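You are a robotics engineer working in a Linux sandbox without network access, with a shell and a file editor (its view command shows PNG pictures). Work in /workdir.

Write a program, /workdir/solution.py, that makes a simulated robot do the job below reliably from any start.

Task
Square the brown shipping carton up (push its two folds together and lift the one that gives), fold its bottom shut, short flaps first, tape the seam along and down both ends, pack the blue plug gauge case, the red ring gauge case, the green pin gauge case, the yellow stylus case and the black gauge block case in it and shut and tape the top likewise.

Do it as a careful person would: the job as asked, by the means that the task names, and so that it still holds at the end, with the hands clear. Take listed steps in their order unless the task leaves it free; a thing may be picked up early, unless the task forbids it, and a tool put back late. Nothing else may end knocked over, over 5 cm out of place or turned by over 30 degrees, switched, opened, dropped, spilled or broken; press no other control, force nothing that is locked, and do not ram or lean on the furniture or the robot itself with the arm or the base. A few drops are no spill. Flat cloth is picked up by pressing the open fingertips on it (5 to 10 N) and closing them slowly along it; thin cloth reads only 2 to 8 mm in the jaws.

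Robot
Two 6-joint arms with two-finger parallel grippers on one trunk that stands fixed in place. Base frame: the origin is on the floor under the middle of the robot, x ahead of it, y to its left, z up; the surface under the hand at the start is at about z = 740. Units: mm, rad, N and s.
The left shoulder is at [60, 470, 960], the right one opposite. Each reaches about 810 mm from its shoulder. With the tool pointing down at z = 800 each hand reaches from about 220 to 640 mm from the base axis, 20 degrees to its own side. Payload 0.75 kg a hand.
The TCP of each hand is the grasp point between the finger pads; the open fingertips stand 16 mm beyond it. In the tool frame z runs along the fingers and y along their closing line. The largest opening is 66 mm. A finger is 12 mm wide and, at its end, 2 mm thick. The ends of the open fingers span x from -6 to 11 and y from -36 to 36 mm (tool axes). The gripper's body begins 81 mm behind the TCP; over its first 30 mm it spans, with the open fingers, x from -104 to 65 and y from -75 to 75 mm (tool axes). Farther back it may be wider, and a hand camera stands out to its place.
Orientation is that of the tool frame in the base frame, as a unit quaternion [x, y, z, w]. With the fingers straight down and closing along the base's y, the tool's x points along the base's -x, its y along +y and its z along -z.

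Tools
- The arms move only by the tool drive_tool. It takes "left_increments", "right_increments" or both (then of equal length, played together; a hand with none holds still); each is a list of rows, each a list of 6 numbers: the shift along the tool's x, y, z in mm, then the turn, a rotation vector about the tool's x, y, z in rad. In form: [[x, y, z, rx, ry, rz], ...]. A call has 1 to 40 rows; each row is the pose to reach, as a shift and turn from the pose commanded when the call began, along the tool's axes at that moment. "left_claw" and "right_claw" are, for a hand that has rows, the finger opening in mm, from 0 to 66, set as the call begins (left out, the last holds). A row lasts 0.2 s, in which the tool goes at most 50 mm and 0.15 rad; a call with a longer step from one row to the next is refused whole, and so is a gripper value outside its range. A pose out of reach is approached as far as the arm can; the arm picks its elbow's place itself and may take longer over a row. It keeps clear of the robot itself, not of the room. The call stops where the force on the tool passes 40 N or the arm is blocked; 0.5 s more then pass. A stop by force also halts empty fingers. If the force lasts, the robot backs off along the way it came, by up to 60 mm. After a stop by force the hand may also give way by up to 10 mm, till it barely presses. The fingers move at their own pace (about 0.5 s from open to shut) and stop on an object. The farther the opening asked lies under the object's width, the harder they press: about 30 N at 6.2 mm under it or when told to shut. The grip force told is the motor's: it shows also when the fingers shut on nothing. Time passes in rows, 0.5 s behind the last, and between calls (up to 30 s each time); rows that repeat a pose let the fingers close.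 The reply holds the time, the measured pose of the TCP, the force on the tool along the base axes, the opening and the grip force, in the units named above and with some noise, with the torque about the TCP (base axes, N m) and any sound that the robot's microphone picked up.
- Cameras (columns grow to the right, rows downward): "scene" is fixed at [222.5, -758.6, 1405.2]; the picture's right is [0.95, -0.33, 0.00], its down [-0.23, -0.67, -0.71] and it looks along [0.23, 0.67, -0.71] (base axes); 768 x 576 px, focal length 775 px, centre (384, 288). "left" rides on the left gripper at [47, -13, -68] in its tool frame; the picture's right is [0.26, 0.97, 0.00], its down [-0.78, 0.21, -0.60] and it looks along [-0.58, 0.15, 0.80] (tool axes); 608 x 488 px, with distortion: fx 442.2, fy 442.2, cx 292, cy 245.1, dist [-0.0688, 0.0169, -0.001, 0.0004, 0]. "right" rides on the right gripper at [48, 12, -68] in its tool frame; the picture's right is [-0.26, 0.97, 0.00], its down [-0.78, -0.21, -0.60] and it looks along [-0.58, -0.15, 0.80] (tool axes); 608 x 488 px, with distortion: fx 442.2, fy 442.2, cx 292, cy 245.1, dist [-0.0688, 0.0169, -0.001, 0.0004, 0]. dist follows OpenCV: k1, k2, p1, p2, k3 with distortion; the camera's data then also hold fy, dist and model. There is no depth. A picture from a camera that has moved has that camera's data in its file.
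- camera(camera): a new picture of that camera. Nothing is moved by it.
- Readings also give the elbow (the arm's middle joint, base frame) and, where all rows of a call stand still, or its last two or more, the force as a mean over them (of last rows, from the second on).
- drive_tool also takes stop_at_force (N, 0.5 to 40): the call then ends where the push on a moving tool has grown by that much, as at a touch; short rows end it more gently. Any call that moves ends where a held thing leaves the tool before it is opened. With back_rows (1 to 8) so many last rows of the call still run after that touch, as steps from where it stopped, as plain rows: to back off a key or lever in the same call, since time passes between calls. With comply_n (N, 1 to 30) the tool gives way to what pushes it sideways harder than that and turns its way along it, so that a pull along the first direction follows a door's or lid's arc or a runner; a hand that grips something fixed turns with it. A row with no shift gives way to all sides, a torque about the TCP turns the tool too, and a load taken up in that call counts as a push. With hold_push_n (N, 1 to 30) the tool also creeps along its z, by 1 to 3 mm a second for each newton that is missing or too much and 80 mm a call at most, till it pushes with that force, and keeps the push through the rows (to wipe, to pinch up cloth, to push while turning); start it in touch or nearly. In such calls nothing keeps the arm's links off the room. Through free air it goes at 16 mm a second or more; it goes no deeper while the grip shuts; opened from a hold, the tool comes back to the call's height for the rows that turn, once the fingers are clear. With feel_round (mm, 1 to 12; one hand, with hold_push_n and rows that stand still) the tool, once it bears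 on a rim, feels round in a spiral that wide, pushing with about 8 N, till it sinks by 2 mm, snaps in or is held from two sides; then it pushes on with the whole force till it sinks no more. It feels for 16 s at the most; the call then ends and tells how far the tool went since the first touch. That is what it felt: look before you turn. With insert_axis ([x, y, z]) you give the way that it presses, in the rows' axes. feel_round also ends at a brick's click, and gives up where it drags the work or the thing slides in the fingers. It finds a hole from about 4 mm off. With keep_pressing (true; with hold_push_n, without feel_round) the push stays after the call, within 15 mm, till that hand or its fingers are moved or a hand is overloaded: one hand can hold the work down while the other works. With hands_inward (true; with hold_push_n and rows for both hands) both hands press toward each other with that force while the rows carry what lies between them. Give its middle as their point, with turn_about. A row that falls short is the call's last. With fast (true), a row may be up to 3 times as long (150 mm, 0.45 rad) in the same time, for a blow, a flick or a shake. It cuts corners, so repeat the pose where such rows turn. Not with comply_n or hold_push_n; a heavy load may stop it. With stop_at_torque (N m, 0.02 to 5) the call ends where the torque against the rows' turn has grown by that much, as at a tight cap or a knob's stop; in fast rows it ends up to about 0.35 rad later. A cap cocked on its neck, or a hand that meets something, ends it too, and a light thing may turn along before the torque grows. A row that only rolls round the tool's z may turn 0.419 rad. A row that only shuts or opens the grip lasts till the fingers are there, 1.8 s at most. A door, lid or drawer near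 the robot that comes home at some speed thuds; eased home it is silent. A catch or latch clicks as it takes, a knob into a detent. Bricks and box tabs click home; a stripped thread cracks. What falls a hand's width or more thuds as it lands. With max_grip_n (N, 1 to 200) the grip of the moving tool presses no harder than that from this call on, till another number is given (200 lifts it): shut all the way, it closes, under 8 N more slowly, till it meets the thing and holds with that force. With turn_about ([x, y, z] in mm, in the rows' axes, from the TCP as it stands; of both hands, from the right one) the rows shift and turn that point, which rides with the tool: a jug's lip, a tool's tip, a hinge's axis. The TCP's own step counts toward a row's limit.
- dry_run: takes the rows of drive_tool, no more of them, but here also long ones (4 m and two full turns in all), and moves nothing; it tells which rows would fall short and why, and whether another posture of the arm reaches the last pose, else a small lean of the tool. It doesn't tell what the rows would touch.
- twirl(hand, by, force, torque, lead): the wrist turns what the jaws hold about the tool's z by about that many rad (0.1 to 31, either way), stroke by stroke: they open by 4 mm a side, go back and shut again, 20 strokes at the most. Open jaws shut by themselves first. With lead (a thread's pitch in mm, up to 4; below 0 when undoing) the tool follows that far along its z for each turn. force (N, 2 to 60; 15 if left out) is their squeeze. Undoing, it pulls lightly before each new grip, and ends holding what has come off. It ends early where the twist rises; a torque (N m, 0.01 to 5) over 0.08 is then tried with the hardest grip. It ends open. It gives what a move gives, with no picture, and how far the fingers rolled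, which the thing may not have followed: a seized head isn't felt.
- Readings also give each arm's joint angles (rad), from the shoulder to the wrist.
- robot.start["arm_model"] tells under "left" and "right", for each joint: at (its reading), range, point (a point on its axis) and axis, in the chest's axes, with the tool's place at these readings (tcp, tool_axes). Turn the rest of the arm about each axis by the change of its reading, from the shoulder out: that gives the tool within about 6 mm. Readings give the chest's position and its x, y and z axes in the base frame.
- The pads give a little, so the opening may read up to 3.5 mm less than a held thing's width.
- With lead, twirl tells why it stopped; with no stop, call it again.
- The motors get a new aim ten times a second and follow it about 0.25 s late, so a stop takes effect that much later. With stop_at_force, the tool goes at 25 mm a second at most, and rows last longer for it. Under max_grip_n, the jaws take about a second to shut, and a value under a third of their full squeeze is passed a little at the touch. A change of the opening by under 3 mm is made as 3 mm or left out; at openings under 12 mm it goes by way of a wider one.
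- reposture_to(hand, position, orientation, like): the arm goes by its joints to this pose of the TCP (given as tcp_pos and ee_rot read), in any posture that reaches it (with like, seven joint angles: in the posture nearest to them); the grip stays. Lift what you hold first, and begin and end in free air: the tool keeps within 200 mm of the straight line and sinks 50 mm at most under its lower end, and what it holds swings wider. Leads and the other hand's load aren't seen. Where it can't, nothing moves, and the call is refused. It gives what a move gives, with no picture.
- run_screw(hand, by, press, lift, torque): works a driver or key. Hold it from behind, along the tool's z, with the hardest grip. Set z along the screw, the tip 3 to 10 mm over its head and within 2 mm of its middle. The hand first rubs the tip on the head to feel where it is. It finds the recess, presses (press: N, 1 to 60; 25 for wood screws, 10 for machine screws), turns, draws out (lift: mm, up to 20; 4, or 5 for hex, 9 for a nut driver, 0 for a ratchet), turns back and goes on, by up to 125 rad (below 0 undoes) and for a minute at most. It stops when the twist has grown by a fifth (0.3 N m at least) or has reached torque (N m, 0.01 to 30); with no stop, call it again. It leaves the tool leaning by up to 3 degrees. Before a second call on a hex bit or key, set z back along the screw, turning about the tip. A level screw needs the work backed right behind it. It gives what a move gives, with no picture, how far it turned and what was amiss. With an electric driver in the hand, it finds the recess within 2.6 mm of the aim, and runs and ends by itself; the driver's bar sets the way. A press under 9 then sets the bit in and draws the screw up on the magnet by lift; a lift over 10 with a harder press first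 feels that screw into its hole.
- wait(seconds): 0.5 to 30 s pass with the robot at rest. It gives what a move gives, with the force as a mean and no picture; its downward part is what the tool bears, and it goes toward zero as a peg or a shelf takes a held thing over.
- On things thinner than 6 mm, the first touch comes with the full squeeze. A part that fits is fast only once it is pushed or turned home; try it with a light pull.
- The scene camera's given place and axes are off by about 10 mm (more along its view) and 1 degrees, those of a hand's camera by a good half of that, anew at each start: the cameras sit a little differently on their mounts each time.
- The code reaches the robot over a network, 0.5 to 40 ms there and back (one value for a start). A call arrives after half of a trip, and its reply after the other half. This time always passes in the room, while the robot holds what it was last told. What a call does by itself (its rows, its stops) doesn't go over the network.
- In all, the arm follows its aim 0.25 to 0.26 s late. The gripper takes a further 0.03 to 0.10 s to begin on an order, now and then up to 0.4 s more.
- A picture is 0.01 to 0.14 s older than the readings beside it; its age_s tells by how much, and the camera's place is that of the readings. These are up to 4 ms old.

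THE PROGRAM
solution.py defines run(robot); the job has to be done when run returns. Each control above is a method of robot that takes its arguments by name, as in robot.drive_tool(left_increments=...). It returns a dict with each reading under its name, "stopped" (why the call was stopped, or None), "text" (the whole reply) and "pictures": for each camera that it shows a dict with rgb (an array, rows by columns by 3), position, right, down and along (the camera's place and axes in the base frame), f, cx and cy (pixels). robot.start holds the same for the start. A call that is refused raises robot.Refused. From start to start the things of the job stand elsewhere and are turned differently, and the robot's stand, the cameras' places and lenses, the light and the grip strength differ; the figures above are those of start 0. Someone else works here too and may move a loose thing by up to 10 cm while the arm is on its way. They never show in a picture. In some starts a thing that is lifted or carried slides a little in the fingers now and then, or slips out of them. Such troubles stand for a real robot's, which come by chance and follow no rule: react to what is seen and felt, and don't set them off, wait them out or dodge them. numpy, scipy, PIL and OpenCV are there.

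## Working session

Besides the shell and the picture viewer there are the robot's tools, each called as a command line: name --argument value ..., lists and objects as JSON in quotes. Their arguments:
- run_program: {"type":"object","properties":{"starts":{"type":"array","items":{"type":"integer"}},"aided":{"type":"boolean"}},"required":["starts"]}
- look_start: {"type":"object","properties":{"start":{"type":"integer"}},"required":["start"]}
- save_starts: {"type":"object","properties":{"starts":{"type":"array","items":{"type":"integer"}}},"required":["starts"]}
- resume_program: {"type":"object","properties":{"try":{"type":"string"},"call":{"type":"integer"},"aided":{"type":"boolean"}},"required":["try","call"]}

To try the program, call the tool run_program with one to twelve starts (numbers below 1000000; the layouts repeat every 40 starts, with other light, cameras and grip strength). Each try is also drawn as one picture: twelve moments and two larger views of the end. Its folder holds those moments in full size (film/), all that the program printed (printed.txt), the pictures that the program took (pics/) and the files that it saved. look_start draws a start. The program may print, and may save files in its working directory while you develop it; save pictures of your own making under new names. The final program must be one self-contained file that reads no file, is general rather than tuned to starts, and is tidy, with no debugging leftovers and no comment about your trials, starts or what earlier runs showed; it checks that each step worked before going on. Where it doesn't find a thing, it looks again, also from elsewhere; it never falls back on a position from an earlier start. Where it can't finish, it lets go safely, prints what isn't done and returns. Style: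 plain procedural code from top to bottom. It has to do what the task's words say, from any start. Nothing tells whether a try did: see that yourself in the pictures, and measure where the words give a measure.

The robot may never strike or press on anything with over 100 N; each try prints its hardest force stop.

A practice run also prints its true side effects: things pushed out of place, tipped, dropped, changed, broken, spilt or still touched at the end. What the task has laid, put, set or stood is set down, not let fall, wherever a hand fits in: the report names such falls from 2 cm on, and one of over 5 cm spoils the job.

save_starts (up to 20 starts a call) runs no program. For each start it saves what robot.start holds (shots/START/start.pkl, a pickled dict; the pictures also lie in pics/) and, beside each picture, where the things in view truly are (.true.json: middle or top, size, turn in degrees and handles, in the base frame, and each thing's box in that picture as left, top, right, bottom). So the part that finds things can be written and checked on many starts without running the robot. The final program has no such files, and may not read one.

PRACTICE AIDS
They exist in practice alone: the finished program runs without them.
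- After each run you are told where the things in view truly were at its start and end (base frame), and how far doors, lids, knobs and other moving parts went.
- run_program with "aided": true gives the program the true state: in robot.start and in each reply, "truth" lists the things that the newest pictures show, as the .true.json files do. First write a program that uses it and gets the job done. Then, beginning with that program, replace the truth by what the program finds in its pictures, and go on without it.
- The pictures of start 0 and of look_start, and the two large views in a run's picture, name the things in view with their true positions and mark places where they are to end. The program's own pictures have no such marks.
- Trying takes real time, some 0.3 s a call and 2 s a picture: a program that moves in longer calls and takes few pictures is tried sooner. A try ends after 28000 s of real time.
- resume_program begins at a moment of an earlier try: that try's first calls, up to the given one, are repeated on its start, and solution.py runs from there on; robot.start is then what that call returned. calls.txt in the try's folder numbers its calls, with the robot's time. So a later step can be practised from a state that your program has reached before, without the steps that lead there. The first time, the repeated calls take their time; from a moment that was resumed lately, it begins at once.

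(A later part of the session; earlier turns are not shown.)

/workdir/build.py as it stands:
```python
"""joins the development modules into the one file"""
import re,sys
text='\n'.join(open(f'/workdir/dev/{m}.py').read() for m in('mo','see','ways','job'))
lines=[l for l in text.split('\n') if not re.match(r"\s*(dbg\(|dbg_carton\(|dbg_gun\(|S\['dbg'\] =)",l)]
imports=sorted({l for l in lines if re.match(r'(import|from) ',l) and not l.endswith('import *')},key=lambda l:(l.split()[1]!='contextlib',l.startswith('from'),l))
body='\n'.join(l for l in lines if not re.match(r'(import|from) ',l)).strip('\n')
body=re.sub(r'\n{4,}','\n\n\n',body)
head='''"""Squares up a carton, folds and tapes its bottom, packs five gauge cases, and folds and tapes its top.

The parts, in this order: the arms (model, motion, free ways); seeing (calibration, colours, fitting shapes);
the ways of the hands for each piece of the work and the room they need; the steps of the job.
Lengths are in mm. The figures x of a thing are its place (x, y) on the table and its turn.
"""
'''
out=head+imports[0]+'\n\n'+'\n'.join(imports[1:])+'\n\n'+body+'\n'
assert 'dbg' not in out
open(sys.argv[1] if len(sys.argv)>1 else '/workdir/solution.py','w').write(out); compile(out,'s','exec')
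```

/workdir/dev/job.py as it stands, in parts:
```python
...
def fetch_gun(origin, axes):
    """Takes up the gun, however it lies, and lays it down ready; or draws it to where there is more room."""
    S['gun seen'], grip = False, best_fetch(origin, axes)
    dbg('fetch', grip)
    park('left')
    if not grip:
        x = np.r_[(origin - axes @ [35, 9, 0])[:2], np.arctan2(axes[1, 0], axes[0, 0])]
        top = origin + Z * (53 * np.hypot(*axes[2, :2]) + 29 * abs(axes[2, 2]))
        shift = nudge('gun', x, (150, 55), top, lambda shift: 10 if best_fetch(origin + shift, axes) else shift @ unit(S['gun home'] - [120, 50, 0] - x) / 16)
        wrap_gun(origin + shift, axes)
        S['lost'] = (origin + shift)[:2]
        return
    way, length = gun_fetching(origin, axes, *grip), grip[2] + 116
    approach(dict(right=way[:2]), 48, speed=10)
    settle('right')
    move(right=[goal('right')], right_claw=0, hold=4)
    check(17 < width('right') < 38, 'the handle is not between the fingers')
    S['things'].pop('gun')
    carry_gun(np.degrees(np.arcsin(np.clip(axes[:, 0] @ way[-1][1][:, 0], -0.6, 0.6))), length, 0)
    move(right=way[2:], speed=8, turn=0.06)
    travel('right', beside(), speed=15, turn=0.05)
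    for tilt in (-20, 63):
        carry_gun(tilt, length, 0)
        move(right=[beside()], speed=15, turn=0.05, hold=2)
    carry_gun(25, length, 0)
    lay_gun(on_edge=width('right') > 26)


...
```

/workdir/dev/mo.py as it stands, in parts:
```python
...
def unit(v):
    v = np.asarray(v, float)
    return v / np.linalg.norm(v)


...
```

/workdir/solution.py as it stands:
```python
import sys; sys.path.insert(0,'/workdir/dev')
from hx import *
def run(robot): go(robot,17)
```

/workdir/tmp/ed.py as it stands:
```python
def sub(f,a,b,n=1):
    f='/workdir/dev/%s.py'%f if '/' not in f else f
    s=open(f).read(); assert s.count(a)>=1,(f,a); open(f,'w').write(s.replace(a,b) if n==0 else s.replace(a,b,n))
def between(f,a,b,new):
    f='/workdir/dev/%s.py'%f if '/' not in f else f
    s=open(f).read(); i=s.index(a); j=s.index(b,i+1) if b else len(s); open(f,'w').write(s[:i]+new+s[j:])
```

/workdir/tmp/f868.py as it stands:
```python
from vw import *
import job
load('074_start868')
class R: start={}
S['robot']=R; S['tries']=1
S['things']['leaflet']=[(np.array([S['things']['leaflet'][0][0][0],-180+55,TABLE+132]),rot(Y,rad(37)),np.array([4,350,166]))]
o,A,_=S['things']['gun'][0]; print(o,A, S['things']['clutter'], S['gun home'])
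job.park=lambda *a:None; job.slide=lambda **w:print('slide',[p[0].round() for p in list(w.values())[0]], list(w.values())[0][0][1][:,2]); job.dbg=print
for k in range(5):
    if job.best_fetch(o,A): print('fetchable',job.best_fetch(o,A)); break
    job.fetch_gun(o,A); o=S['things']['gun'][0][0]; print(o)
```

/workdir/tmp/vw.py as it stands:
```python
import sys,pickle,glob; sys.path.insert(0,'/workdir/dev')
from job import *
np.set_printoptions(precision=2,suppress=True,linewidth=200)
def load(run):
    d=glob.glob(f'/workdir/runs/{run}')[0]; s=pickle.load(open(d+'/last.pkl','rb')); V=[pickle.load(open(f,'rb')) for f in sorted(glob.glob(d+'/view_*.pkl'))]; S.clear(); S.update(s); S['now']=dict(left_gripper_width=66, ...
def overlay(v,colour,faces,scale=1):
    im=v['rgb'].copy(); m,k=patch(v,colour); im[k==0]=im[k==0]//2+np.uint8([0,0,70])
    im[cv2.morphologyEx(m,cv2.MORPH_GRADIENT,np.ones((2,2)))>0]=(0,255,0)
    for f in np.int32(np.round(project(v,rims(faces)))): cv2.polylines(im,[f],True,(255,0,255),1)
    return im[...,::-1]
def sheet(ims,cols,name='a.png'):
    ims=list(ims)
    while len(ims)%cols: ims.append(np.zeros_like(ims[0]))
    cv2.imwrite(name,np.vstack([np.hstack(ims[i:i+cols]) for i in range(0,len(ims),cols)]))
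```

```bash
cd /workdir/tmp; python3 - <<'E'
from ed import *
sub('job',"shift @ unit(S['gun home'] - [120, 50, 0] - x) / 16)","shift @ unit(S['gun home'] - 150 * X - x) / 16)")
E
time python3 f868.py 2>&1 | grep -v slide | tail -12; cd ..; python3 build.py; wc -l solution.py; python3 -m pyflakes solution.py 2>&1 | head; tail -22 solution.py
```

```text
fetch None
nudge right [-21.65  12.5    0.  ]
[ 625.76 -641.34  767.99]
fetch None
nudge right [ 0. 25.  0.]
[ 625.76 -616.34  767.99]
fetch None
nudge right [-12.5  -21.65   0.  ]
[ 613.26 -637.99  767.99]
fetch None
nudge right [-12.5  -21.65   0.  ]
[ 600.76 -659.64  767.99]
1921 solution.py
python3.13: No module named pyflakes
            if len(S.get('guesses', [])) > 1:
                locate()
            step(*arguments)
            return True
        except Exception as trouble:
            print(f'Trouble while trying to {step.__doc__.format(*arguments)}: {trouble}')
            recover()
    return False


STEPS = [(survey,), (gun_aside,), (square,), (stand_up,), (fold,), (tape_up,), (turn_over,), (spread,), (make_room,),
         *[(pack, colour) for colour in CASES], (fold,), (tape_up,), (gun_back,)]


def run(robot):
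    begin(robot)
    steps = list(STEPS)
    while steps and attempt(*steps[0]):
        steps.pop(0)
    if not attempt(finish):
        steps.append((finish,))
    print('Not done: ' + '; '.join(step.__doc__.format(*arguments) for step, *arguments in steps) if steps else 'The carton is packed and taped.')
real	0m12.331s
user	0m12.408s
sys	0m0.124s
```

run_program --starts '[1000,1041,1086,1130,1172,1234,1275,1317,1324,1379,1416,1465]'

```text
start 1000: the program ran to its end; ended at 1422 s after 654 calls; force stops 0; side effects: rp gun is still touched; picture: runs/075_start1000/film.png
truly, at the start (base frame, mm): brown shipping carton middle [390.0, -152.0, 742.0], turned -88.0 degrees; blue plug gauge case middle [428.0, 125.0, 758.0], turned -91.0 degrees; brown shipping carton inside top [345.0, -153.0, 823.0], turned -88.0 degrees; red ring gauge case middle [446.0, 38.0, 759.0], turned -91.0 degrees; green pin gauge case middle [284.0, 41.0, 760.0], turned -91.0 degrees; yellow stylus case middle [301.0, 127.0, 757.0], turned -91.0 degrees; black gauge block case middle [364.0, 40.0, 758.0], turned -91.0 degrees; grey outgoing tray middle [365.0, 80.0, 748.0], turned -91.0 degrees; brown shipping carton left wall middle [389.0, -117.0, 748.0], turned to 2.0 degrees (shut 90.0, open 0.0); brown shipping carton left bottom flap middle [302.0, -119.0, 748.0], turned to 0.0 degrees (shut 90.0, open 0.0); brown shipping carton front bottom flap middle [299.0, -154.0, 742.0], turned to 0.0 degrees (shut 90.0, open 0.0); brown shipping carton back wall middle [394.0, -312.0, 751.0], turned to 178.0 degrees (shut 90.0, open 0.0); brown shipping carton left top flap middle [477.0, -114.0, 748.0], turned to 0.0 degrees (shut 90.0, open 0.0); brown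 shipping carton front top flap middle [481.0, -149.0, 742.0], turned to 0.0 degrees (shut 90.0, open 0.0); brown shipping carton back bottom flap middle [303.0, -314.0, 751.0], turned to 0.0 degrees (shut 90.0, open 0.0); brown shipping carton back top flap middle [486.0, -309.0, 751.0], turned to 0.0 degrees (shut 90.0, open 0.0)
truly, at the end (base frame, mm): brown shipping carton middle [305.0, -129.0, 871.0], turned -94.0 degrees; blue plug gauge case middle [428.0, 125.0, 758.0], turned -91.0 degrees; brown shipping carton inside top [387.0, -135.0, 916.0], turned -94.0 degrees; red ring gauge case middle [446.0, 38.0, 759.0], turned -91.0 degrees; green pin gauge case middle [284.0, 41.0, 760.0], turned -91.0 degrees; yellow stylus case middle [301.0, 127.0, 757.0], turned -91.0 degrees; black gauge block case middle [364.0, 40.0, 758.0], turned -91.0 degrees; yellow polishing cloth middle [400.0, -783.0, 759.0], its own corners [[345.0, -785.0, 741.0], [400.0, -865.0, 741.0], [451.0, -862.0, 745.0], [389.0, -644.0, 741.0]], 27% lying open; red tape gun middle [235.0, -369.0, 767.0], turned 23.0 degrees; brown shipping carton right wall middle [378.0, -254.0, 871.0], turned to 87.9 degrees (shut 90.0, open 0.0); brown shipping carton right bottom flap middle [382.0, -214.0, 914.0], turned to 96.5 degrees (shut 90.0, open 0.0); grey outgoing tray middle [365.0, 80.0, 748.0], turned -91.0 degrees; brown shipping carton left wall middle [395.0, -21.0, 871.0], turned to 87.9 degrees (shut 90.0, open 0.0)
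truly, parts that move: brown shipping carton left wall turns from 90 (shut) to 0 (open) degrees: 2 at the start, 2 to 135 on the way, 87.9 at the end; brown shipping carton left bottom flap turns from 90 (shut) to 0 (open) degrees: 0 at the start, 0 to 149.4 on the way, 90.9 at the end; brown shipping carton front bottom flap turns from 90 (shut) to 0 (open) degrees: 0 at the start, 0 to 90.3 on the way, 53.2 at the end; brown shipping carton back wall turns from 90 (shut) to 0 (open) degrees: 178 at the start, 45 to 178 on the way, 92.1 at the end; brown shipping carton left top flap turns from 90 (shut) to 0 (open) degrees: 0 at the start, 0 to 2.9 on the way, 2.9 at the end; brown shipping carton front top flap turns from 90 (shut) to 0 (open) degrees: 0 at the start, 0 to 2 on the way, 1.4 at the end; brown shipping carton back bottom flap turns from 90 (shut) to 0 (open) degrees: 0 at the start, -13.6 to 90.5 on the way, 53.3 at the end; brown shipping carton back top flap turns from 90 (shut) to 0 (open) degrees: 0 at the start, -0.3 to 0.2 on the way, -0.3 at the end
Trouble while trying to tape the seam: stopped in row 25 (right hand): the held thing left the tool; the commanded pose is now the measured one
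Trouble while trying to tape the seam: the tape gun is not to be seen
Trouble while trying to tape the seam: the tape gun is not to be seen
Trouble while trying to tape the seam: the tape gun is not to be seen
Trouble while trying to tape the seam: the tape gun is not to be seen
Trouble while trying to tape the seam: the tape gun is not to be seen
Trouble while trying to tape the seam: the tape gun is not to be seen
Not done: tape the seam; turn the carton over; bend the long top flaps outward; draw the carton aside; pack the blue case; pack the red case; pack the green case; pack the yellow case; pack the black case; fold the flaps in; tape the seam; put the tape gun back

start 1041: the program ran to its end; ended at 1380 s after 515 calls; force stops 0; side effects: none; picture: runs/075_start1041/film.png
truly, at the start (base frame, mm): brown shipping carton middle [510.0, -50.0, 742.0], turned -90.0 degrees; blue plug gauge case middle [592.0, 256.0, 758.0], turned -90.0 degrees; brown shipping carton inside top [465.0, -50.0, 823.0], turned -90.0 degrees; red ring gauge case middle [612.0, 170.0, 759.0], turned -90.0 degrees; green pin gauge case middle [450.0, 170.0, 760.0], turned -90.0 degrees; yellow stylus case middle [465.0, 256.0, 757.0], turned -90.0 degrees; black gauge block case middle [530.0, 170.0, 758.0], turned -90.0 degrees; brown shipping carton back bottom flap middle [419.0, -210.0, 751.0], turned to 0.0 degrees (shut 90.0, open 0.0); brown shipping carton front bottom flap middle [419.0, -50.0, 742.0], turned to 0.0 degrees (shut 90.0, open 0.0); brown shipping carton left bottom flap middle [423.0, -15.0, 748.0], turned to 0.0 degrees (shut 90.0, open 0.0); brown shipping carton right bottom flap middle [423.0, -245.0, 745.0], turned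 to -0.0 degrees (shut 90.0, open 0.0); grey outgoing tray middle [530.0, 210.0, 748.0], turned -90.0 degrees; brown shipping carton back wall middle [510.0, -210.0, 751.0], turned to 178.0 degrees (shut 90.0, open 0.0); brown shipping carton left wall middle [510.0, -15.0, 748.0], turned to 2.0 degrees (shut 90.0, open 0.0); brown shipping carton right wall middle [510.0, -245.0, 745.0], turned to 2.0 degrees (shut 90.0, open 0.0); brown shipping carton back top flap middle [601.0, -210.0, 751.0], turned to 0.0 degrees (shut 90.0, open 0.0)
truly, at the end (base frame, mm): brown shipping carton middle [502.0, -179.0, 792.0], turned -91.0 degrees; yellow polishing cloth middle [500.0, -683.0, 759.0], its own corners [[445.0, -685.0, 741.0], [500.0, -765.0, 741.0], [551.0, -762.0, 745.0], [489.0, -545.0, 741.0]], 27% lying open; red tape gun middle [537.0, -422.0, 769.0], turned 0.0 degrees; brown shipping carton right wall middle [419.0, -296.0, 792.0], turned to 88.6 degrees (shut 90.0, open 0.0); grey outgoing tray middle [530.0, 210.0, 748.0], turned -90.0 degrees; brown shipping carton right top flap middle [419.0, -256.0, 834.0], turned to 96.9 degrees (shut 90.0, open 0.0)
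truly, parts that move: brown shipping carton back bottom flap turns from 90 (shut) to 0 (open) degrees: 0 at the start, -12.1 to 90.5 on the way, 90 at the end; brown shipping carton front bottom flap turns from 90 (shut) to 0 (open) degrees: 0 at the start, 0 to 90.7 on the way, 90 at the end; brown shipping carton left bottom flap turns from 90 (shut) to 0 (open) degrees: 0 at the start, 0 to 153.2 on the way, 89.7 at the end; brown shipping carton right bottom flap turns from 90 (shut) to 0 (open) degrees: -0 at the start, -0 to 157.5 on the way, 89.7 at the end; brown shipping carton back wall turns from 90 (shut) to 0 (open) degrees: 178 at the start, 45 to 178 on the way, 91.4 at the end; brown shipping carton left wall turns from 90 (shut) to 0 (open) degrees: 2 at the start, 2 to 135 on the way, 88.6 at the end; brown shipping carton right wall turns from 90 (shut) to 0 (open) degrees: 2 at the start, 2 to 135 on the way, 88.6 at the end; brown shipping carton back top flap turns from 90 (shut) to 0 (open) degrees: 0 at the start, -30.8 to 90.6 on the way, 90.6 at the end
Trouble while trying to pack the yellow case: the yellow case has been moved
The carton is packed and taped.

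start 1086: the program ran to its end; ended at 1251 s after 448 calls; force stops 0; side effects: none; picture: runs/075_start1086/film.png
truly, at the start (base frame, mm): brown shipping carton middle [394.0, -172.0, 742.0], turned -98.0 degrees; blue plug gauge case middle [484.0, 141.0, 758.0], turned -105.0 degrees; brown shipping carton inside top [349.0, -166.0, 823.0], turned -98.0 degrees; red ring gauge case middle [481.0, 53.0, 759.0], turned -105.0 degrees; green pin gauge case middle [325.0, 93.0, 760.0], turned -105.0 degrees; yellow stylus case middle [361.0, 173.0, 757.0], turned -105.0 degrees; black gauge block case middle [402.0, 73.0, 758.0], turned -105.0 degrees; grey outgoing tray middle [412.0, 112.0, 748.0], turned -105.0 degrees; brown shipping carton left wall middle [399.0, -138.0, 748.0], turned to 2.0 degrees (shut 90.0, open 0.0); brown shipping carton front bottom flap middle [303.0, -159.0, 742.0], turned to 0.0 degrees (shut 90.0, open 0.0); brown shipping carton left bottom flap middle [312.0, -125.0, 748.0], turned to 0.0 degrees (shut 90.0, open 0.0); brown shipping carton back wall middle [371.0, -331.0, 751.0], turned to 178.0 degrees (shut 90.0, open 0.0); brown shipping carton back bottom flap middle [281.0, -318.0, 751.0], turned to 0.0 degrees (shut 90.0, open 0.0); brown shipping carton left top flap middle [485.0, -150.0, 748.0], turned to 0.0 degrees (shut 90.0, open 0.0); brown shipping carton front top flap middle [484.0, -185.0, 742.0], turned to 0.0 degrees (shut 90.0, open 0.0); brown shipping carton back top flap middle [462.0, -344.0, 751.0], turned to 0.0 degrees (shut 90.0, open 0.0)
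truly, at the end (base frame, mm): brown shipping carton middle [470.0, -159.0, 792.0], turned -89.0 degrees; red tape gun middle [478.0, -546.0, 769.0], turned -2.0 degrees; yellow polishing cloth middle [400.0, -783.0, 759.0], its own corners [[345.0, -785.0, 741.0], [400.0, -865.0, 741.0], [451.0, -862.0, 745.0], [389.0, -644.0, 741.0]], 27% lying open; grey outgoing tray middle [412.0, 112.0, 748.0], turned -105.0 degrees; brown shipping carton right wall middle [390.0, -278.0, 792.0], turned to 89.6 degrees (shut 90.0, open 0.0)
truly, parts that move: brown shipping carton left wall turns from 90 (shut) to 0 (open) degrees: 2 at the start, 2 to 135 on the way, 89.6 at the end; brown shipping carton front bottom flap turns from 90 (shut) to 0 (open) degrees: 0 at the start, 0 to 90.7 on the way, 90 at the end; brown shipping carton left bottom flap turns from 90 (shut) to 0 (open) degrees: 0 at the start, 0 to 148.4 on the way, 89.7 at the end; brown shipping carton back wall turns from 90 (shut) to 0 (open) degrees: 178 at the start, 45 to 178 on the way, 90.4 at the end; brown shipping carton back bottom flap turns from 90 (shut) to 0 (open) degrees: 0 at the start, -13.2 to 90.7 on the way, 90 at the end; brown shipping carton left top flap turns from 90 (shut) to 0 (open) degrees: 0 at the start, 0 to 150.7 on the way, 94.8 at the end; brown shipping carton front top flap turns from 90 (shut) to 0 (open) degrees: 0 at the start, -34.3 to 90.6 on the way, 90.3 at the end; brown shipping carton back top flap turns from 90 (shut) to 0 (open) degrees: 0 at the start, -27.2 to 90.6 on the way, 90.6 at the end
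The carton is packed and taped.

start 1130: the program ran to its end; ended at 1194 s after 425 calls; force stops 0; side effects: none; picture: runs/075_start1130/film.png
truly, at the start (base frame, mm): brown shipping carton middle [360.0, -222.0, 742.0], turned -94.0 degrees; blue plug gauge case middle [385.0, 105.0, 758.0], turned -81.0 degrees; brown shipping carton inside top [315.0, -219.0, 823.0], turned -94.0 degrees; red ring gauge case middle [418.0, 23.0, 759.0], turned -81.0 degrees; green pin gauge case middle [259.0, -4.0, 760.0], turned -81.0 degrees; yellow stylus case middle [259.0, 84.0, 757.0], turned -81.0 degrees; black gauge block case middle [338.0, 9.0, 758.0], turned -81.0 degrees; brown shipping carton back wall middle [348.0, -382.0, 751.0], turned to 178.0 degrees (shut 90.0, open 0.0); grey outgoing tray middle [331.0, 49.0, 748.0], turned -81.0 degrees; brown shipping carton left wall middle [362.0, -187.0, 748.0], turned to 2.0 degrees (shut 90.0, open 0.0); brown shipping carton back bottom flap middle [257.0, -375.0, 751.0], turned to 0.0 degrees (shut 90.0, open 0.0); brown shipping carton front bottom flap middle [269.0, -215.0, 742.0], turned to 0.0 degrees (shut 90.0, open 0.0); brown shipping carton left bottom flap middle [275.0, -181.0, 748.0], turned to 0.0 degrees (shut 90.0, open 0.0); brown shipping carton back top flap middle [439.0, -389.0, 751.0], turned to 0.0 degrees (shut 90.0, open 0.0); brown shipping carton front top flap middle [451.0, -229.0, 742.0], turned to 0.0 degrees (shut 90.0, open 0.0); brown shipping carton left top flap middle [450.0, -194.0, 748.0], turned to 0.0 degrees (shut 90.0, open 0.0)
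truly, at the end (base frame, mm): brown shipping carton middle [458.0, -190.0, 792.0], turned -88.0 degrees; red tape gun middle [456.0, -621.0, 769.0], turned -1.0 degrees; yellow polishing cloth middle [351.0, -833.0, 759.0], its own corners [[295.0, -835.0, 741.0], [350.0, -915.0, 741.0], [401.0, -912.0, 745.0], [337.0, -696.0, 741.0]], 28% lying open; brown shipping carton right wall middle [381.0, -311.0, 792.0], turned to 89.3 degrees (shut 90.0, open 0.0); brown shipping carton right top flap middle [379.0, -270.0, 834.0], turned to 97.1 degrees (shut 90.0, open 0.0); grey outgoing tray middle [331.0, 49.0, 748.0], turned -81.0 degrees
truly, parts that move: brown shipping carton back wall turns from 90 (shut) to 0 (open) degrees: 178 at the start, 45 to 178 on the way, 90.7 at the end; brown shipping carton left wall turns from 90 (shut) to 0 (open) degrees: 2 at the start, 2 to 135 on the way, 89.3 at the end; brown shipping carton back bottom flap turns from 90 (shut) to 0 (open) degrees: 0 at the start, -13.1 to 90.7 on the way, 90 at the end; brown shipping carton front bottom flap turns from 90 (shut) to 0 (open) degrees: 0 at the start, 0 to 90.8 on the way, 90 at the end; brown shipping carton left bottom flap turns from 90 (shut) to 0 (open) degrees: 0 at the start, 0 to 156 on the way, 89.7 at the end; brown shipping carton back top flap turns from 90 (shut) to 0 (open) degrees: 0 at the start, -28.7 to 90.7 on the way, 90.6 at the end; brown shipping carton front top flap turns from 90 (shut) to 0 (open) degrees: 0 at the start, -33.3 to 90.6 on the way, 90.3 at the end; brown shipping carton left top flap turns from 90 (shut) to 0 (open) degrees: 0 at the start, 0 to 152.7 on the way, 94.9 at the end
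The carton is packed and taped.

start 1172: the program ran to its end; ended at 1309 s after 474 calls; force stops 0; side effects: none; picture: runs/075_start1172/film.png
truly, at the start (base frame, mm): brown shipping carton middle [456.0, -151.0, 742.0], turned -79.0 degrees; blue plug gauge case middle [521.0, 157.0, 758.0], turned -82.0 degrees; brown shipping carton inside top [412.0, -159.0, 823.0], turned -79.0 degrees; red ring gauge case middle [552.0, 75.0, 759.0], turned -82.0 degrees; green pin gauge case middle [391.0, 53.0, 760.0], turned -82.0 degrees; yellow stylus case middle [395.0, 141.0, 757.0], turned -82.0 degrees; black gauge block case middle [471.0, 64.0, 758.0], turned -82.0 degrees; brown shipping carton left bottom flap middle [364.0, -133.0, 748.0], turned to 0.0 degrees (shut 90.0, open 0.0); brown shipping carton front bottom flap middle [366.0, -168.0, 742.0], turned to 0.0 degrees (shut 90.0, open 0.0); brown shipping carton left wall middle [450.0, -117.0, 748.0], turned to 2.0 degrees (shut 90.0, open 0.0); brown shipping carton back bottom flap middle [396.0, -325.0, 751.0], turned to 0.0 degrees (shut 90.0, open 0.0); brown shipping carton back wall middle [486.0, -308.0, 751.0], turned to 178.0 degrees (shut 90.0, open 0.0); brown shipping carton left top flap middle [536.0, -100.0, 748.0], turned to 0.0 degrees (shut 90.0, open 0.0); brown shipping carton front top flap middle [546.0, -134.0, 742.0], turned to 0.0 degrees (shut 90.0, open 0.0); brown shipping carton back top flap middle [576.0, -291.0, 751.0], turned to 0.0 degrees (shut 90.0, open 0.0); grey outgoing tray middle [465.0, 104.0, 748.0], turned -82.0 degrees
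truly, at the end (base frame, mm): brown shipping carton middle [471.0, -161.0, 792.0], turned -89.0 degrees; red tape gun middle [466.0, -490.0, 769.0], turned -2.0 degrees; yellow polishing cloth middle [450.0, -783.0, 759.0], its own corners [[395.0, -785.0, 741.0], [450.0, -865.0, 741.0], [501.0, -862.0, 745.0], [439.0, -644.0, 741.0]], 27% lying open; brown shipping carton right wall middle [391.0, -279.0, 792.0], turned to 89.7 degrees (shut 90.0, open 0.0)
truly, parts that move: brown shipping carton left bottom flap turns from 90 (shut) to 0 (open) degrees: 0 at the start, 0 to 153.7 on the way, 89.7 at the end; brown shipping carton front bottom flap turns from 90 (shut) to 0 (open) degrees: 0 at the start, 0 to 90.7 on the way, 90 at the end; brown shipping carton left wall turns from 90 (shut) to 0 (open) degrees: 2 at the start, 2 to 135 on the way, 89.7 at the end; brown shipping carton back bottom flap turns from 90 (shut) to 0 (open) degrees: 0 at the start, -12.9 to 90.6 on the way, 90 at the end; brown shipping carton back wall turns from 90 (shut) to 0 (open) degrees: 178 at the start, 45 to 178 on the way, 90.3 at the end; brown shipping carton left top flap turns from 90 (shut) to 0 (open) degrees: 0 at the start, 0 to 153.6 on the way, 97.1 at the end; brown shipping carton front top flap turns from 90 (shut) to 0 (open) degrees: 0 at the start, -32.1 to 90.7 on the way, 90.5 at the end; brown shipping carton back top flap turns from 90 (shut) to 0 (open) degrees: 0 at the start, -29 to 90.8 on the way, 90.7 at the end
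The carton is packed and taped.

start 1234: the program ran to its end; ended at 1413 s after 510 calls; force stops 0; side effects: none; picture: runs/075_start1234/film.png
truly, at the start (base frame, mm): brown shipping carton middle [408.0, -5.0, 742.0], turned -100.0 degrees; blue plug gauge case middle [365.0, 215.0, 758.0], turned 88.0 degrees; brown shipping carton inside top [364.0, 3.0, 823.0], turned -100.0 degrees; red ring gauge case middle [348.0, 302.0, 759.0], turned 88.0 degrees; green pin gauge case middle [510.0, 296.0, 760.0], turned 88.0 degrees; yellow stylus case middle [491.0, 210.0, 757.0], turned 88.0 degrees; black gauge block case middle [430.0, 299.0, 758.0], turned 88.0 degrees; grey outgoing tray middle [428.0, 259.0, 748.0], turned 88.0 degrees; brown shipping carton back bottom flap middle [290.0, -146.0, 751.0], turned to 0.0 degrees (shut 90.0, open 0.0); brown shipping carton front bottom flap middle [318.0, 12.0, 742.0], turned to 0.0 degrees (shut 90.0, open 0.0); brown shipping carton back wall middle [380.0, -162.0, 751.0], turned to 178.0 degrees (shut 90.0, open 0.0); brown shipping carton left bottom flap middle [328.0, 45.0, 748.0], turned to 0.0 degrees (shut 90.0, open 0.0); brown shipping carton left wall middle [414.0, 30.0, 748.0], turned to 2.0 degrees (shut 90.0, open 0.0); brown shipping carton back top flap middle [470.0, -178.0, 751.0], turned to 0.0 degrees (shut 90.0, open 0.0); brown shipping carton front top flap middle [498.0, -21.0, 742.0], turned to 0.0 degrees (shut 90.0, open 0.0); brown shipping carton left top flap middle [501.0, 14.0, 748.0], turned to 0.0 degrees (shut 90.0, open 0.0)
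truly, at the end (base frame, mm): brown shipping carton middle [470.0, -166.0, 792.0], turned -92.0 degrees; yellow polishing cloth middle [350.0, -633.0, 759.0], its own corners [[295.0, -635.0, 741.0], [350.0, -715.0, 741.0], [401.0, -712.0, 745.0], [339.0, -494.0, 741.0]], 27% lying open; grey outgoing tray middle [428.0, 259.0, 748.0], turned 88.0 degrees; red tape gun middle [391.0, -378.0, 769.0], turned 1.0 degrees; brown shipping carton right wall middle [385.0, -282.0, 792.0], turned to 88.2 degrees (shut 90.0, open 0.0)
truly, parts that move: brown shipping carton back bottom flap turns from 90 (shut) to 0 (open) degrees: 0 at the start, -12.9 to 90.6 on the way, 90 at the end; brown shipping carton front bottom flap turns from 90 (shut) to 0 (open) degrees: 0 at the start, 0 to 90.6 on the way, 90 at the end; brown shipping carton back wall turns from 90 (shut) to 0 (open) degrees: 178 at the start, 45 to 178 on the way, 91.8 at the end; brown shipping carton left bottom flap turns from 90 (shut) to 0 (open) degrees: 0 at the start, 0 to 157.3 on the way, 89.7 at the end; brown shipping carton left wall turns from 90 (shut) to 0 (open) degrees: 2 at the start, 2 to 135 on the way, 88.2 at the end; brown shipping carton back top flap turns from 90 (shut) to 0 (open) degrees: 0 at the start, -32.6 to 90.6 on the way, 90.5 at the end; brown shipping carton front top flap turns from 90 (shut) to 0 (open) degrees: 0 at the start, -32 to 90.5 on the way, 90.2 at the end; brown shipping carton left top flap turns from 90 (shut) to 0 (open) degrees: 0 at the start, 0 to 155.6 on the way, 94.8 at the end
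The carton is packed and taped.

start 1275: the program ran to its end; ended at 1356 s after 515 calls; force stops 0; side effects: none; picture: runs/075_start1275/film.png
truly, at the start (base frame, mm): brown shipping carton middle [446.0, -66.0, 742.0], turned -87.0 degrees; blue plug gauge case middle [542.0, 256.0, 758.0], turned -90.0 degrees; brown shipping carton inside top [402.0, -68.0, 823.0], turned -87.0 degrees; red ring gauge case middle [562.0, 170.0, 759.0], turned -90.0 degrees; green pin gauge case middle [400.0, 170.0, 760.0], turned -90.0 degrees; yellow stylus case middle [415.0, 256.0, 757.0], turned -90.0 degrees; black gauge block case middle [480.0, 170.0, 758.0], turned -90.0 degrees; brown shipping carton left bottom flap middle [357.0, -36.0, 748.0], turned to 0.0 degrees (shut 90.0, open 0.0); brown shipping carton front bottom flap middle [355.0, -71.0, 742.0], turned to 0.0 degrees (shut 90.0, open 0.0); brown shipping carton back bottom flap middle [365.0, -231.0, 751.0], turned to 0.0 degrees (shut 90.0, open 0.0); brown shipping carton left wall middle [444.0, -31.0, 748.0], turned to 2.0 degrees (shut 90.0, open 0.0); brown shipping carton back wall middle [456.0, -225.0, 751.0], turned to 178.0 degrees (shut 90.0, open 0.0); brown shipping carton right bottom flap middle [371.0, -265.0, 745.0], turned to -0.0 degrees (shut 90.0, open 0.0); grey outgoing tray middle [480.0, 210.0, 748.0], turned -90.0 degrees; brown shipping carton right wall middle [458.0, -261.0, 745.0], turned to 2.0 degrees (shut 90.0, open 0.0); brown shipping carton left top flap middle [532.0, -25.0, 748.0], turned to 0.0 degrees (shut 90.0, open 0.0)
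truly, at the end (base frame, mm): brown shipping carton middle [463.0, -159.0, 792.0], turned -88.0 degrees; yellow polishing cloth middle [450.0, -683.0, 759.0], its own corners [[395.0, -685.0, 741.0], [450.0, -765.0, 741.0], [501.0, -762.0, 745.0], [439.0, -544.0, 741.0]], 27% lying open; red tape gun middle [461.0, -434.0, 769.0], turned -8.0 degrees; grey outgoing tray middle [480.0, 210.0, 748.0], turned -90.0 degrees; brown shipping carton right wall middle [386.0, -280.0, 792.0], turned to 88.9 degrees (shut 90.0, open 0.0)
truly, parts that move: brown shipping carton left bottom flap turns from 90 (shut) to 0 (open) degrees: 0 at the start, 0 to 153.2 on the way, 89.7 at the end; brown shipping carton front bottom flap turns from 90 (shut) to 0 (open) degrees: 0 at the start, 0 to 90.6 on the way, 90 at the end; brown shipping carton back bottom flap turns from 90 (shut) to 0 (open) degrees: 0 at the start, -12.3 to 90.6 on the way, 90 at the end; brown shipping carton left wall turns from 90 (shut) to 0 (open) degrees: 2 at the start, 2 to 135 on the way, 88.9 at the end; brown shipping carton back wall turns from 90 (shut) to 0 (open) degrees: 178 at the start, 45 to 178 on the way, 91.1 at the end; brown shipping carton right bottom flap turns from 90 (shut) to 0 (open) degrees: -0 at the start, -0.1 to 159.7 on the way, 89.7 at the end; brown shipping carton right wall turns from 90 (shut) to 0 (open) degrees: 2 at the start, 2 to 135 on the way, 88.9 at the end; brown shipping carton left top flap turns from 90 (shut) to 0 (open) degrees: 0 at the start, 0 to 156.4 on the way, 95.4 at the end
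Trouble while trying to pack the yellow case: the yellow case has been moved
The carton is packed and taped.

start 1317: the program ran to its end; ended at 1355 s after 500 calls; force stops 0; side effects: none; picture: runs/075_start1317/film.png
truly, at the start (base frame, mm): brown shipping carton middle [439.0, -66.0, 742.0], turned -91.0 degrees; blue plug gauge case middle [327.0, 131.0, 758.0], turned 95.0 degrees; brown shipping carton inside top [395.0, -65.0, 823.0], turned -91.0 degrees; red ring gauge case middle [299.0, 215.0, 759.0], turned 95.0 degrees; green pin gauge case middle [460.0, 230.0, 760.0], turned 95.0 degrees; yellow stylus case middle [453.0, 143.0, 757.0], turned 95.0 degrees; black gauge block case middle [380.0, 223.0, 758.0], turned 95.0 degrees; grey outgoing tray middle [384.0, 183.0, 748.0], turned 95.0 degrees; brown shipping carton left bottom flap middle [353.0, -29.0, 748.0], turned to 0.0 degrees (shut 90.0, open 0.0); brown shipping carton front bottom flap middle [348.0, -64.0, 742.0], turned to 0.0 degrees (shut 90.0, open 0.0); brown shipping carton back bottom flap middle [344.0, -223.0, 751.0], turned to 0.0 degrees (shut 90.0, open 0.0); brown shipping carton left wall middle [440.0, -31.0, 748.0], turned to 2.0 degrees (shut 90.0, open 0.0); brown shipping carton right bottom flap middle [347.0, -259.0, 745.0], turned to -0.0 degrees (shut 90.0, open 0.0); brown shipping carton back wall middle [435.0, -226.0, 751.0], turned to 178.0 degrees (shut 90.0, open 0.0); brown shipping carton right wall middle [434.0, -261.0, 745.0], turned to 2.0 degrees (shut 90.0, open 0.0); brown shipping carton left top flap middle [528.0, -33.0, 748.0], turned to 0.0 degrees (shut 90.0, open 0.0)
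truly, at the end (base frame, mm): brown shipping carton middle [460.0, -158.0, 792.0], turned -89.0 degrees; yellow polishing cloth middle [400.0, -683.0, 759.0], its own corners [[345.0, -685.0, 741.0], [400.0, -765.0, 741.0], [451.0, -762.0, 745.0], [389.0, -544.0, 741.0]], 27% lying open; red tape gun middle [406.0, -436.0, 769.0], turned -7.0 degrees; grey outgoing tray middle [384.0, 183.0, 748.0], turned 95.0 degrees; brown shipping carton right wall middle [380.0, -279.0, 792.0], turned to 87.8 degrees (shut 90.0, open 0.0)
truly, parts that move: brown shipping carton left bottom flap turns from 90 (shut) to 0 (open) degrees: 0 at the start, 0 to 152.2 on the way, 89.7 at the end; brown shipping carton front bottom flap turns from 90 (shut) to 0 (open) degrees: 0 at the start, 0 to 90.4 on the way, 90 at the end; brown shipping carton back bottom flap turns from 90 (shut) to 0 (open) degrees: 0 at the start, -13.1 to 90.5 on the way, 90 at the end; brown shipping carton left wall turns from 90 (shut) to 0 (open) degrees: 2 at the start, 2 to 135 on the way, 87.8 at the end; brown shipping carton right bottom flap turns from 90 (shut) to 0 (open) degrees: -0 at the start, -0.2 to 161.1 on the way, 89.7 at the end; brown shipping carton back wall turns from 90 (shut) to 0 (open) degrees: 178 at the start, 45 to 178 on the way, 92.2 at the end; brown shipping carton right wall turns from 90 (shut) to 0 (open) degrees: 2 at the start, 2 to 135 on the way, 87.8 at the end; brown shipping carton left top flap turns from 90 (shut) to 0 (open) degrees: 0 at the start, 0 to 153.4 on the way, 93.4 at the end
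Trouble while trying to pack the yellow case: the yellow case is not in the carton
The carton is packed and taped.

start 1324: the program ran to its end; ended at 1377 s after 522 calls; force stops 0; side effects: none; picture: runs/075_start1324/film.png
truly, at the start (base frame, mm): brown shipping carton middle [499.0, -172.0, 742.0], turned -72.0 degrees; blue plug gauge case middle [549.0, 167.0, 758.0], turned -89.0 degrees; brown shipping carton inside top [457.0, -186.0, 823.0], turned -72.0 degrees; red ring gauge case middle [571.0, 81.0, 759.0], turned -89.0 degrees; green pin gauge case middle [409.0, 77.0, 760.0], turned -89.0 degrees; yellow stylus case middle [422.0, 164.0, 757.0], turned -89.0 degrees; black gauge block case middle [489.0, 79.0, 758.0], turned -89.0 degrees; brown shipping carton left bottom flap middle [405.0, -166.0, 748.0], turned to 0.0 degrees (shut 90.0, open 0.0); brown shipping carton front bottom flap middle [412.0, -200.0, 742.0], turned to 0.0 degrees (shut 90.0, open 0.0); brown shipping carton left wall middle [488.0, -138.0, 748.0], turned to 2.0 degrees (shut 90.0, open 0.0); grey outgoing tray middle [488.0, 119.0, 748.0], turned -89.0 degrees; brown shipping carton back bottom flap middle [462.0, -352.0, 751.0], turned to 0.0 degrees (shut 90.0, open 0.0); brown shipping carton left top flap middle [571.0, -111.0, 748.0], turned to 0.0 degrees (shut 90.0, open 0.0); brown shipping carton back wall middle [549.0, -324.0, 751.0], turned to 178.0 degrees (shut 90.0, open 0.0); brown shipping carton front top flap middle [586.0, -143.0, 742.0], turned to 0.0 degrees (shut 90.0, open 0.0); brown shipping carton right bottom flap middle [477.0, -384.0, 745.0], turned to -0.0 degrees (shut 90.0, open 0.0)
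truly, at the end (base frame, mm): brown shipping carton middle [462.0, -172.0, 792.0], turned -91.0 degrees; yellow polishing cloth middle [450.0, -783.0, 759.0], its own corners [[395.0, -785.0, 741.0], [450.0, -865.0, 741.0], [501.0, -862.0, 745.0], [439.0, -644.0, 741.0]], 27% lying open; red tape gun middle [540.0, -540.0, 769.0], turned -6.0 degrees; brown shipping carton right wall middle [378.0, -289.0, 792.0], turned to 88.4 degrees (shut 90.0, open 0.0)
truly, parts that move: brown shipping carton left bottom flap turns from 90 (shut) to 0 (open) degrees: 0 at the start, 0 to 152.4 on the way, 89.7 at the end; brown shipping carton front bottom flap turns from 90 (shut) to 0 (open) degrees: 0 at the start, 0 to 90.5 on the way, 90 at the end; brown shipping carton left wall turns from 90 (shut) to 0 (open) degrees: 2 at the start, 2 to 135 on the way, 88.4 at the end; brown shipping carton back bottom flap turns from 90 (shut) to 0 (open) degrees: 0 at the start, -12.7 to 90.6 on the way, 90 at the end; brown shipping carton left top flap turns from 90 (shut) to 0 (open) degrees: 0 at the start, -0.1 to 155.7 on the way, 95.2 at the end; brown shipping carton back wall turns from 90 (shut) to 0 (open) degrees: 178 at the start, 45 to 178 on the way, 91.6 at the end; brown shipping carton front top flap turns from 90 (shut) to 0 (open) degrees: 0 at the start, -32.6 to 90.5 on the way, 90.3 at the end; brown shipping carton right bottom flap turns from 90 (shut) to 0 (open) degrees: -0 at the start, -0.1 to 160.8 on the way, 89.7 at the end
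Trouble while trying to pack the black case: stopped in row 5 (left hand): the held thing left the tool; the commanded pose is now the measured one
The carton is packed and taped.

start 1379: the program ran to its end; ended at 1456 s after 538 calls; force stops 0; side effects: none; picture: runs/075_start1379/film.png
truly, at the start (base frame, mm): brown shipping carton middle [416.0, -144.0, 742.0], turned -75.0 degrees; blue plug gauge case middle [474.0, 209.0, 758.0], turned -82.0 degrees; brown shipping carton inside top [373.0, -155.0, 823.0], turned -75.0 degrees; red ring gauge case middle [506.0, 127.0, 759.0], turned -82.0 degrees; green pin gauge case middle [346.0, 104.0, 760.0], turned -82.0 degrees; yellow stylus case middle [348.0, 191.0, 757.0], turned -82.0 degrees; black gauge block case middle [425.0, 115.0, 758.0], turned -82.0 degrees; brown shipping carton back wall middle [457.0, -299.0, 751.0], turned to 178.0 degrees (shut 90.0, open 0.0); brown shipping carton back bottom flap middle [369.0, -322.0, 751.0], turned to 0.0 degrees (shut 90.0, open 0.0); brown shipping carton left wall middle [407.0, -110.0, 748.0], turned to 2.0 degrees (shut 90.0, open 0.0); brown shipping carton front bottom flap middle [328.0, -167.0, 742.0], turned to 0.0 degrees (shut 90.0, open 0.0); brown shipping carton right wall middle [466.0, -333.0, 745.0], turned to 2.0 degrees (shut 90.0, open 0.0); brown shipping carton left bottom flap middle [323.0, -132.0, 748.0], turned to 0.0 degrees (shut 90.0, open 0.0); brown shipping carton back top flap middle [545.0, -275.0, 751.0], turned to 0.0 degrees (shut 90.0, open 0.0); brown shipping carton right bottom flap middle [381.0, -355.0, 745.0], turned to -0.0 degrees (shut 90.0, open 0.0); brown shipping carton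 front top flap middle [505.0, -121.0, 742.0], turned to 0.0 degrees (shut 90.0, open 0.0)
truly, at the end (base frame, mm): brown shipping carton middle [466.0, -155.0, 792.0], turned -89.0 degrees; yellow polishing cloth middle [400.0, -733.0, 759.0], its own corners [[345.0, -735.0, 741.0], [400.0, -815.0, 741.0], [451.0, -812.0, 745.0], [389.0, -594.0, 741.0]], 27% lying open; red tape gun middle [520.0, -495.0, 769.0], turned -8.0 degrees; grey outgoing tray middle [419.0, 155.0, 748.0], turned -82.0 degrees; brown shipping carton right wall middle [388.0, -276.0, 792.0], turned to 88.5 degrees (shut 90.0, open 0.0)
truly, parts that move: brown shipping carton back wall turns from 90 (shut) to 0 (open) degrees: 178 at the start, 45 to 178 on the way, 91.5 at the end; brown shipping carton back bottom flap turns from 90 (shut) to 0 (open) degrees: 0 at the start, -12.4 to 90.5 on the way, 90 at the end; brown shipping carton left wall turns from 90 (shut) to 0 (open) degrees: 2 at the start, 2 to 135 on the way, 88.5 at the end; brown shipping carton front bottom flap turns from 90 (shut) to 0 (open) degrees: 0 at the start, -1.3 to 90.5 on the way, 90 at the end; brown shipping carton right wall turns from 90 (shut) to 0 (open) degrees: 2 at the start, 2 to 135 on the way, 88.5 at the end; brown shipping carton left bottom flap turns from 90 (shut) to 0 (open) degrees: 0 at the start, 0 to 153 on the way, 89.7 at the end; brown shipping carton back top flap turns from 90 (shut) to 0 (open) degrees: 0 at the start, -28.9 to 90.6 on the way, 90.6 at the end; brown shipping carton right bottom flap turns from 90 (shut) to 0 (open) degrees: -0 at the start, -0 to 157.5 on the way, 89.7 at the end
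Trouble while trying to square the carton up: the carton is not square
Trouble while trying to put the tape gun back: there is no room for the tape gun in its place
The carton is packed and taped.

start 1416: the program ran to its end; ended at 1387 s after 506 calls; force stops 0; side effects: none; picture: runs/075_start1416/film.png
truly, at the start (base frame, mm): brown shipping carton middle [496.0, -158.0, 742.0], turned -108.0 degrees; blue plug gauge case middle [546.0, 150.0, 758.0], turned -91.0 degrees; brown shipping carton inside top [454.0, -144.0, 823.0], turned -108.0 degrees; red ring gauge case middle [565.0, 64.0, 759.0], turned -91.0 degrees; green pin gauge case middle [403.0, 66.0, 760.0], turned -91.0 degrees; yellow stylus case middle [419.0, 152.0, 757.0], turned -91.0 degrees; black gauge block case middle [483.0, 65.0, 758.0], turned -91.0 degrees; grey outgoing tray middle [483.0, 105.0, 748.0], turned -91.0 degrees; brown shipping carton left bottom flap middle [425.0, -97.0, 748.0], turned to 0.0 degrees (shut 90.0, open 0.0); brown shipping carton back bottom flap middle [360.0, -281.0, 751.0], turned to 0.0 degrees (shut 90.0, open 0.0); brown shipping carton front bottom flap middle [410.0, -129.0, 742.0], turned to 0.0 degrees (shut 90.0, open 0.0); brown shipping carton right bottom flap middle [352.0, -316.0, 745.0], turned to -0.0 degrees (shut 90.0, open 0.0); brown shipping carton left wall middle [508.0, -125.0, 748.0], turned to 2.0 degrees (shut 90.0, open 0.0); brown shipping carton back wall middle [446.0, -310.0, 751.0], turned to 178.0 degrees (shut 90.0, open 0.0); brown shipping carton right wall middle [435.0, -343.0, 745.0], turned to 2.0 degrees (shut 90.0, open 0.0); brown shipping carton left top flap middle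 [591.0, -152.0, 748.0], turned to 0.0 degrees (shut 90.0, open 0.0)
truly, at the end (base frame, mm): brown shipping carton middle [466.0, -161.0, 792.0], turned -91.0 degrees; yellow polishing cloth middle [450.0, -783.0, 758.0], its own corners [[395.0, -785.0, 741.0], [450.0, -865.0, 741.0], [501.0, -862.0, 745.0], [432.0, -654.0, 741.0]], 28% lying open; red tape gun middle [559.0, -560.0, 769.0], turned -2.0 degrees; brown shipping carton right wall middle [381.0, -277.0, 792.0], turned to 89.1 degrees (shut 90.0, open 0.0)
truly, parts that move: brown shipping carton left bottom flap turns from 90 (shut) to 0 (open) degrees: 0 at the start, 0 to 148.3 on the way, 89.7 at the end; brown shipping carton back bottom flap turns from 90 (shut) to 0 (open) degrees: 0 at the start, -12.1 to 90.6 on the way, 90 at the end; brown shipping carton front bottom flap turns from 90 (shut) to 0 (open) degrees: 0 at the start, -0.1 to 90.5 on the way, 90 at the end; brown shipping carton right bottom flap turns from 90 (shut) to 0 (open) degrees: -0 at the start, -0 to 158.3 on the way, 89.7 at the end; brown shipping carton left wall turns from 90 (shut) to 0 (open) degrees: 2 at the start, 2 to 135 on the way, 89.1 at the end; brown shipping carton back wall turns from 90 (shut) to 0 (open) degrees: 178 at the start, 45 to 178 on the way, 90.9 at the end; brown shipping carton right wall turns from 90 (shut) to 0 (open) degrees: 2 at the start, 2 to 135 on the way, 89.1 at the end; brown shipping carton left top flap turns from 90 (shut) to 0 (open) degrees: 0 at the start, 0 to 158.6 on the way, 97 at the end
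Trouble while trying to pack the blue case: the blue case has been moved
The carton is packed and taped.

start 1465: the program ran to its end; ended at 1306 s after 572 calls; force stops 0; side effects: none; picture: runs/075_start1465/film.png
truly, at the start (base frame, mm): brown shipping carton middle [345.0, -146.0, 742.0], turned -97.0 degrees; blue plug gauge case middle [442.0, 156.0, 758.0], turned -90.0 degrees; brown shipping carton inside top [301.0, -140.0, 823.0], turned -97.0 degrees; red ring gauge case middle [462.0, 70.0, 759.0], turned -90.0 degrees; green pin gauge case middle [300.0, 70.0, 760.0], turned -90.0 degrees; yellow stylus case middle [315.0, 156.0, 757.0], turned -90.0 degrees; black gauge block case middle [380.0, 70.0, 758.0], turned -90.0 degrees; grey outgoing tray middle [380.0, 110.0, 748.0], turned -90.0 degrees; brown shipping carton left wall middle [350.0, -111.0, 748.0], turned to 2.0 degrees (shut 90.0, open 0.0); brown shipping carton left bottom flap middle [263.0, -100.0, 748.0], turned to 0.0 degrees (shut 90.0, open 0.0); brown shipping carton front bottom flap middle [255.0, -134.0, 742.0], turned to 0.0 degrees (shut 90.0, open 0.0); brown shipping carton back wall middle [325.0, -304.0, 751.0], turned to 178.0 degrees (shut 90.0, open 0.0); brown shipping carton left top flap middle [437.0, -122.0, 748.0], turned to 0.0 degrees (shut 90.0, open 0.0); brown shipping carton back bottom flap middle [235.0, -293.0, 751.0], turned to 0.0 degrees (shut 90.0, open 0.0); brown shipping carton front top flap middle [436.0, -157.0, 742.0], turned to 0.0 degrees (shut 90.0, open 0.0); brown shipping carton back top flap middle [416.0, -316.0, 751.0], turned to 0.0 degrees (shut 90.0, open 0.0)
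truly, at the end (base frame, mm): brown shipping carton middle [469.0, -76.0, 792.0], turned -84.0 degrees; blue plug gauge case middle [429.0, -86.0, 761.0], turned -176.0 degrees; green pin gauge case middle [359.0, -121.0, 762.0], turned -172.0 degrees; yellow stylus case middle [422.0, -92.0, 788.0], turned 2.0 degrees; black gauge block case middle [355.0, -86.0, 791.0], turned 98.0 degrees; red tape gun middle [390.0, -576.0, 769.0], turned -14.0 degrees; yellow polishing cloth middle [350.0, -783.0, 759.0], its own corners [[295.0, -785.0, 741.0], [350.0, -865.0, 741.0], [401.0, -862.0, 745.0], [339.0, -644.0, 741.0]], 27% lying open; grey outgoing tray middle [377.0, 130.0, 748.0], turned -85.0 degrees; brown shipping carton left wall middle [375.0, 28.0, 792.0], turned to 88.1 degrees (shut 90.0, open 0.0)
truly, parts that move: brown shipping carton left wall turns from 90 (shut) to 0 (open) degrees: 2 at the start, 2 to 135 on the way, 88.1 at the end; brown shipping carton left bottom flap turns from 90 (shut) to 0 (open) degrees: 0 at the start, 0 to 151.1 on the way, 89.7 at the end; brown shipping carton front bottom flap turns from 90 (shut) to 0 (open) degrees: 0 at the start, 0 to 90.4 on the way, 90 at the end; brown shipping carton back wall turns from 90 (shut) to 0 (open) degrees: 178 at the start, 45 to 178 on the way, 91.9 at the end; brown shipping carton left top flap turns from 90 (shut) to 0 (open) degrees: 0 at the start, -0.7 to 160.1 on the way, 97.3 at the end; brown shipping carton back bottom flap turns from 90 (shut) to 0 (open) degrees: 0 at the start, -13.2 to 90.5 on the way, 90 at the end; brown shipping carton front top flap turns from 90 (shut) to 0 (open) degrees: 0 at the start, -33.9 to 1.4 on the way, -14.3 at the end; brown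 shipping carton back top flap turns from 90 (shut) to 0 (open) degrees: 0 at the start, -27.4 to 1.2 on the way, -10.2 at the end
Trouble while trying to draw the carton aside: there is no room for packing
Trouble while trying to draw the carton aside: there is no room for packing
Trouble while trying to fold the flaps in: a short flap does not go down
Trouble while trying to fold the flaps in: a short flap does not go down
Trouble while trying to fold the flaps in: a short flap does not go down
Trouble while trying to fold the flaps in: a short flap does not go down
Trouble while trying to fold the flaps in: a short flap does not go down
Trouble while trying to fold the flaps in: a short flap does not go down
Trouble while trying to fold the flaps in: a short flap does not go down
Not done: fold the flaps in; tape the seam; put the tape gun back
```

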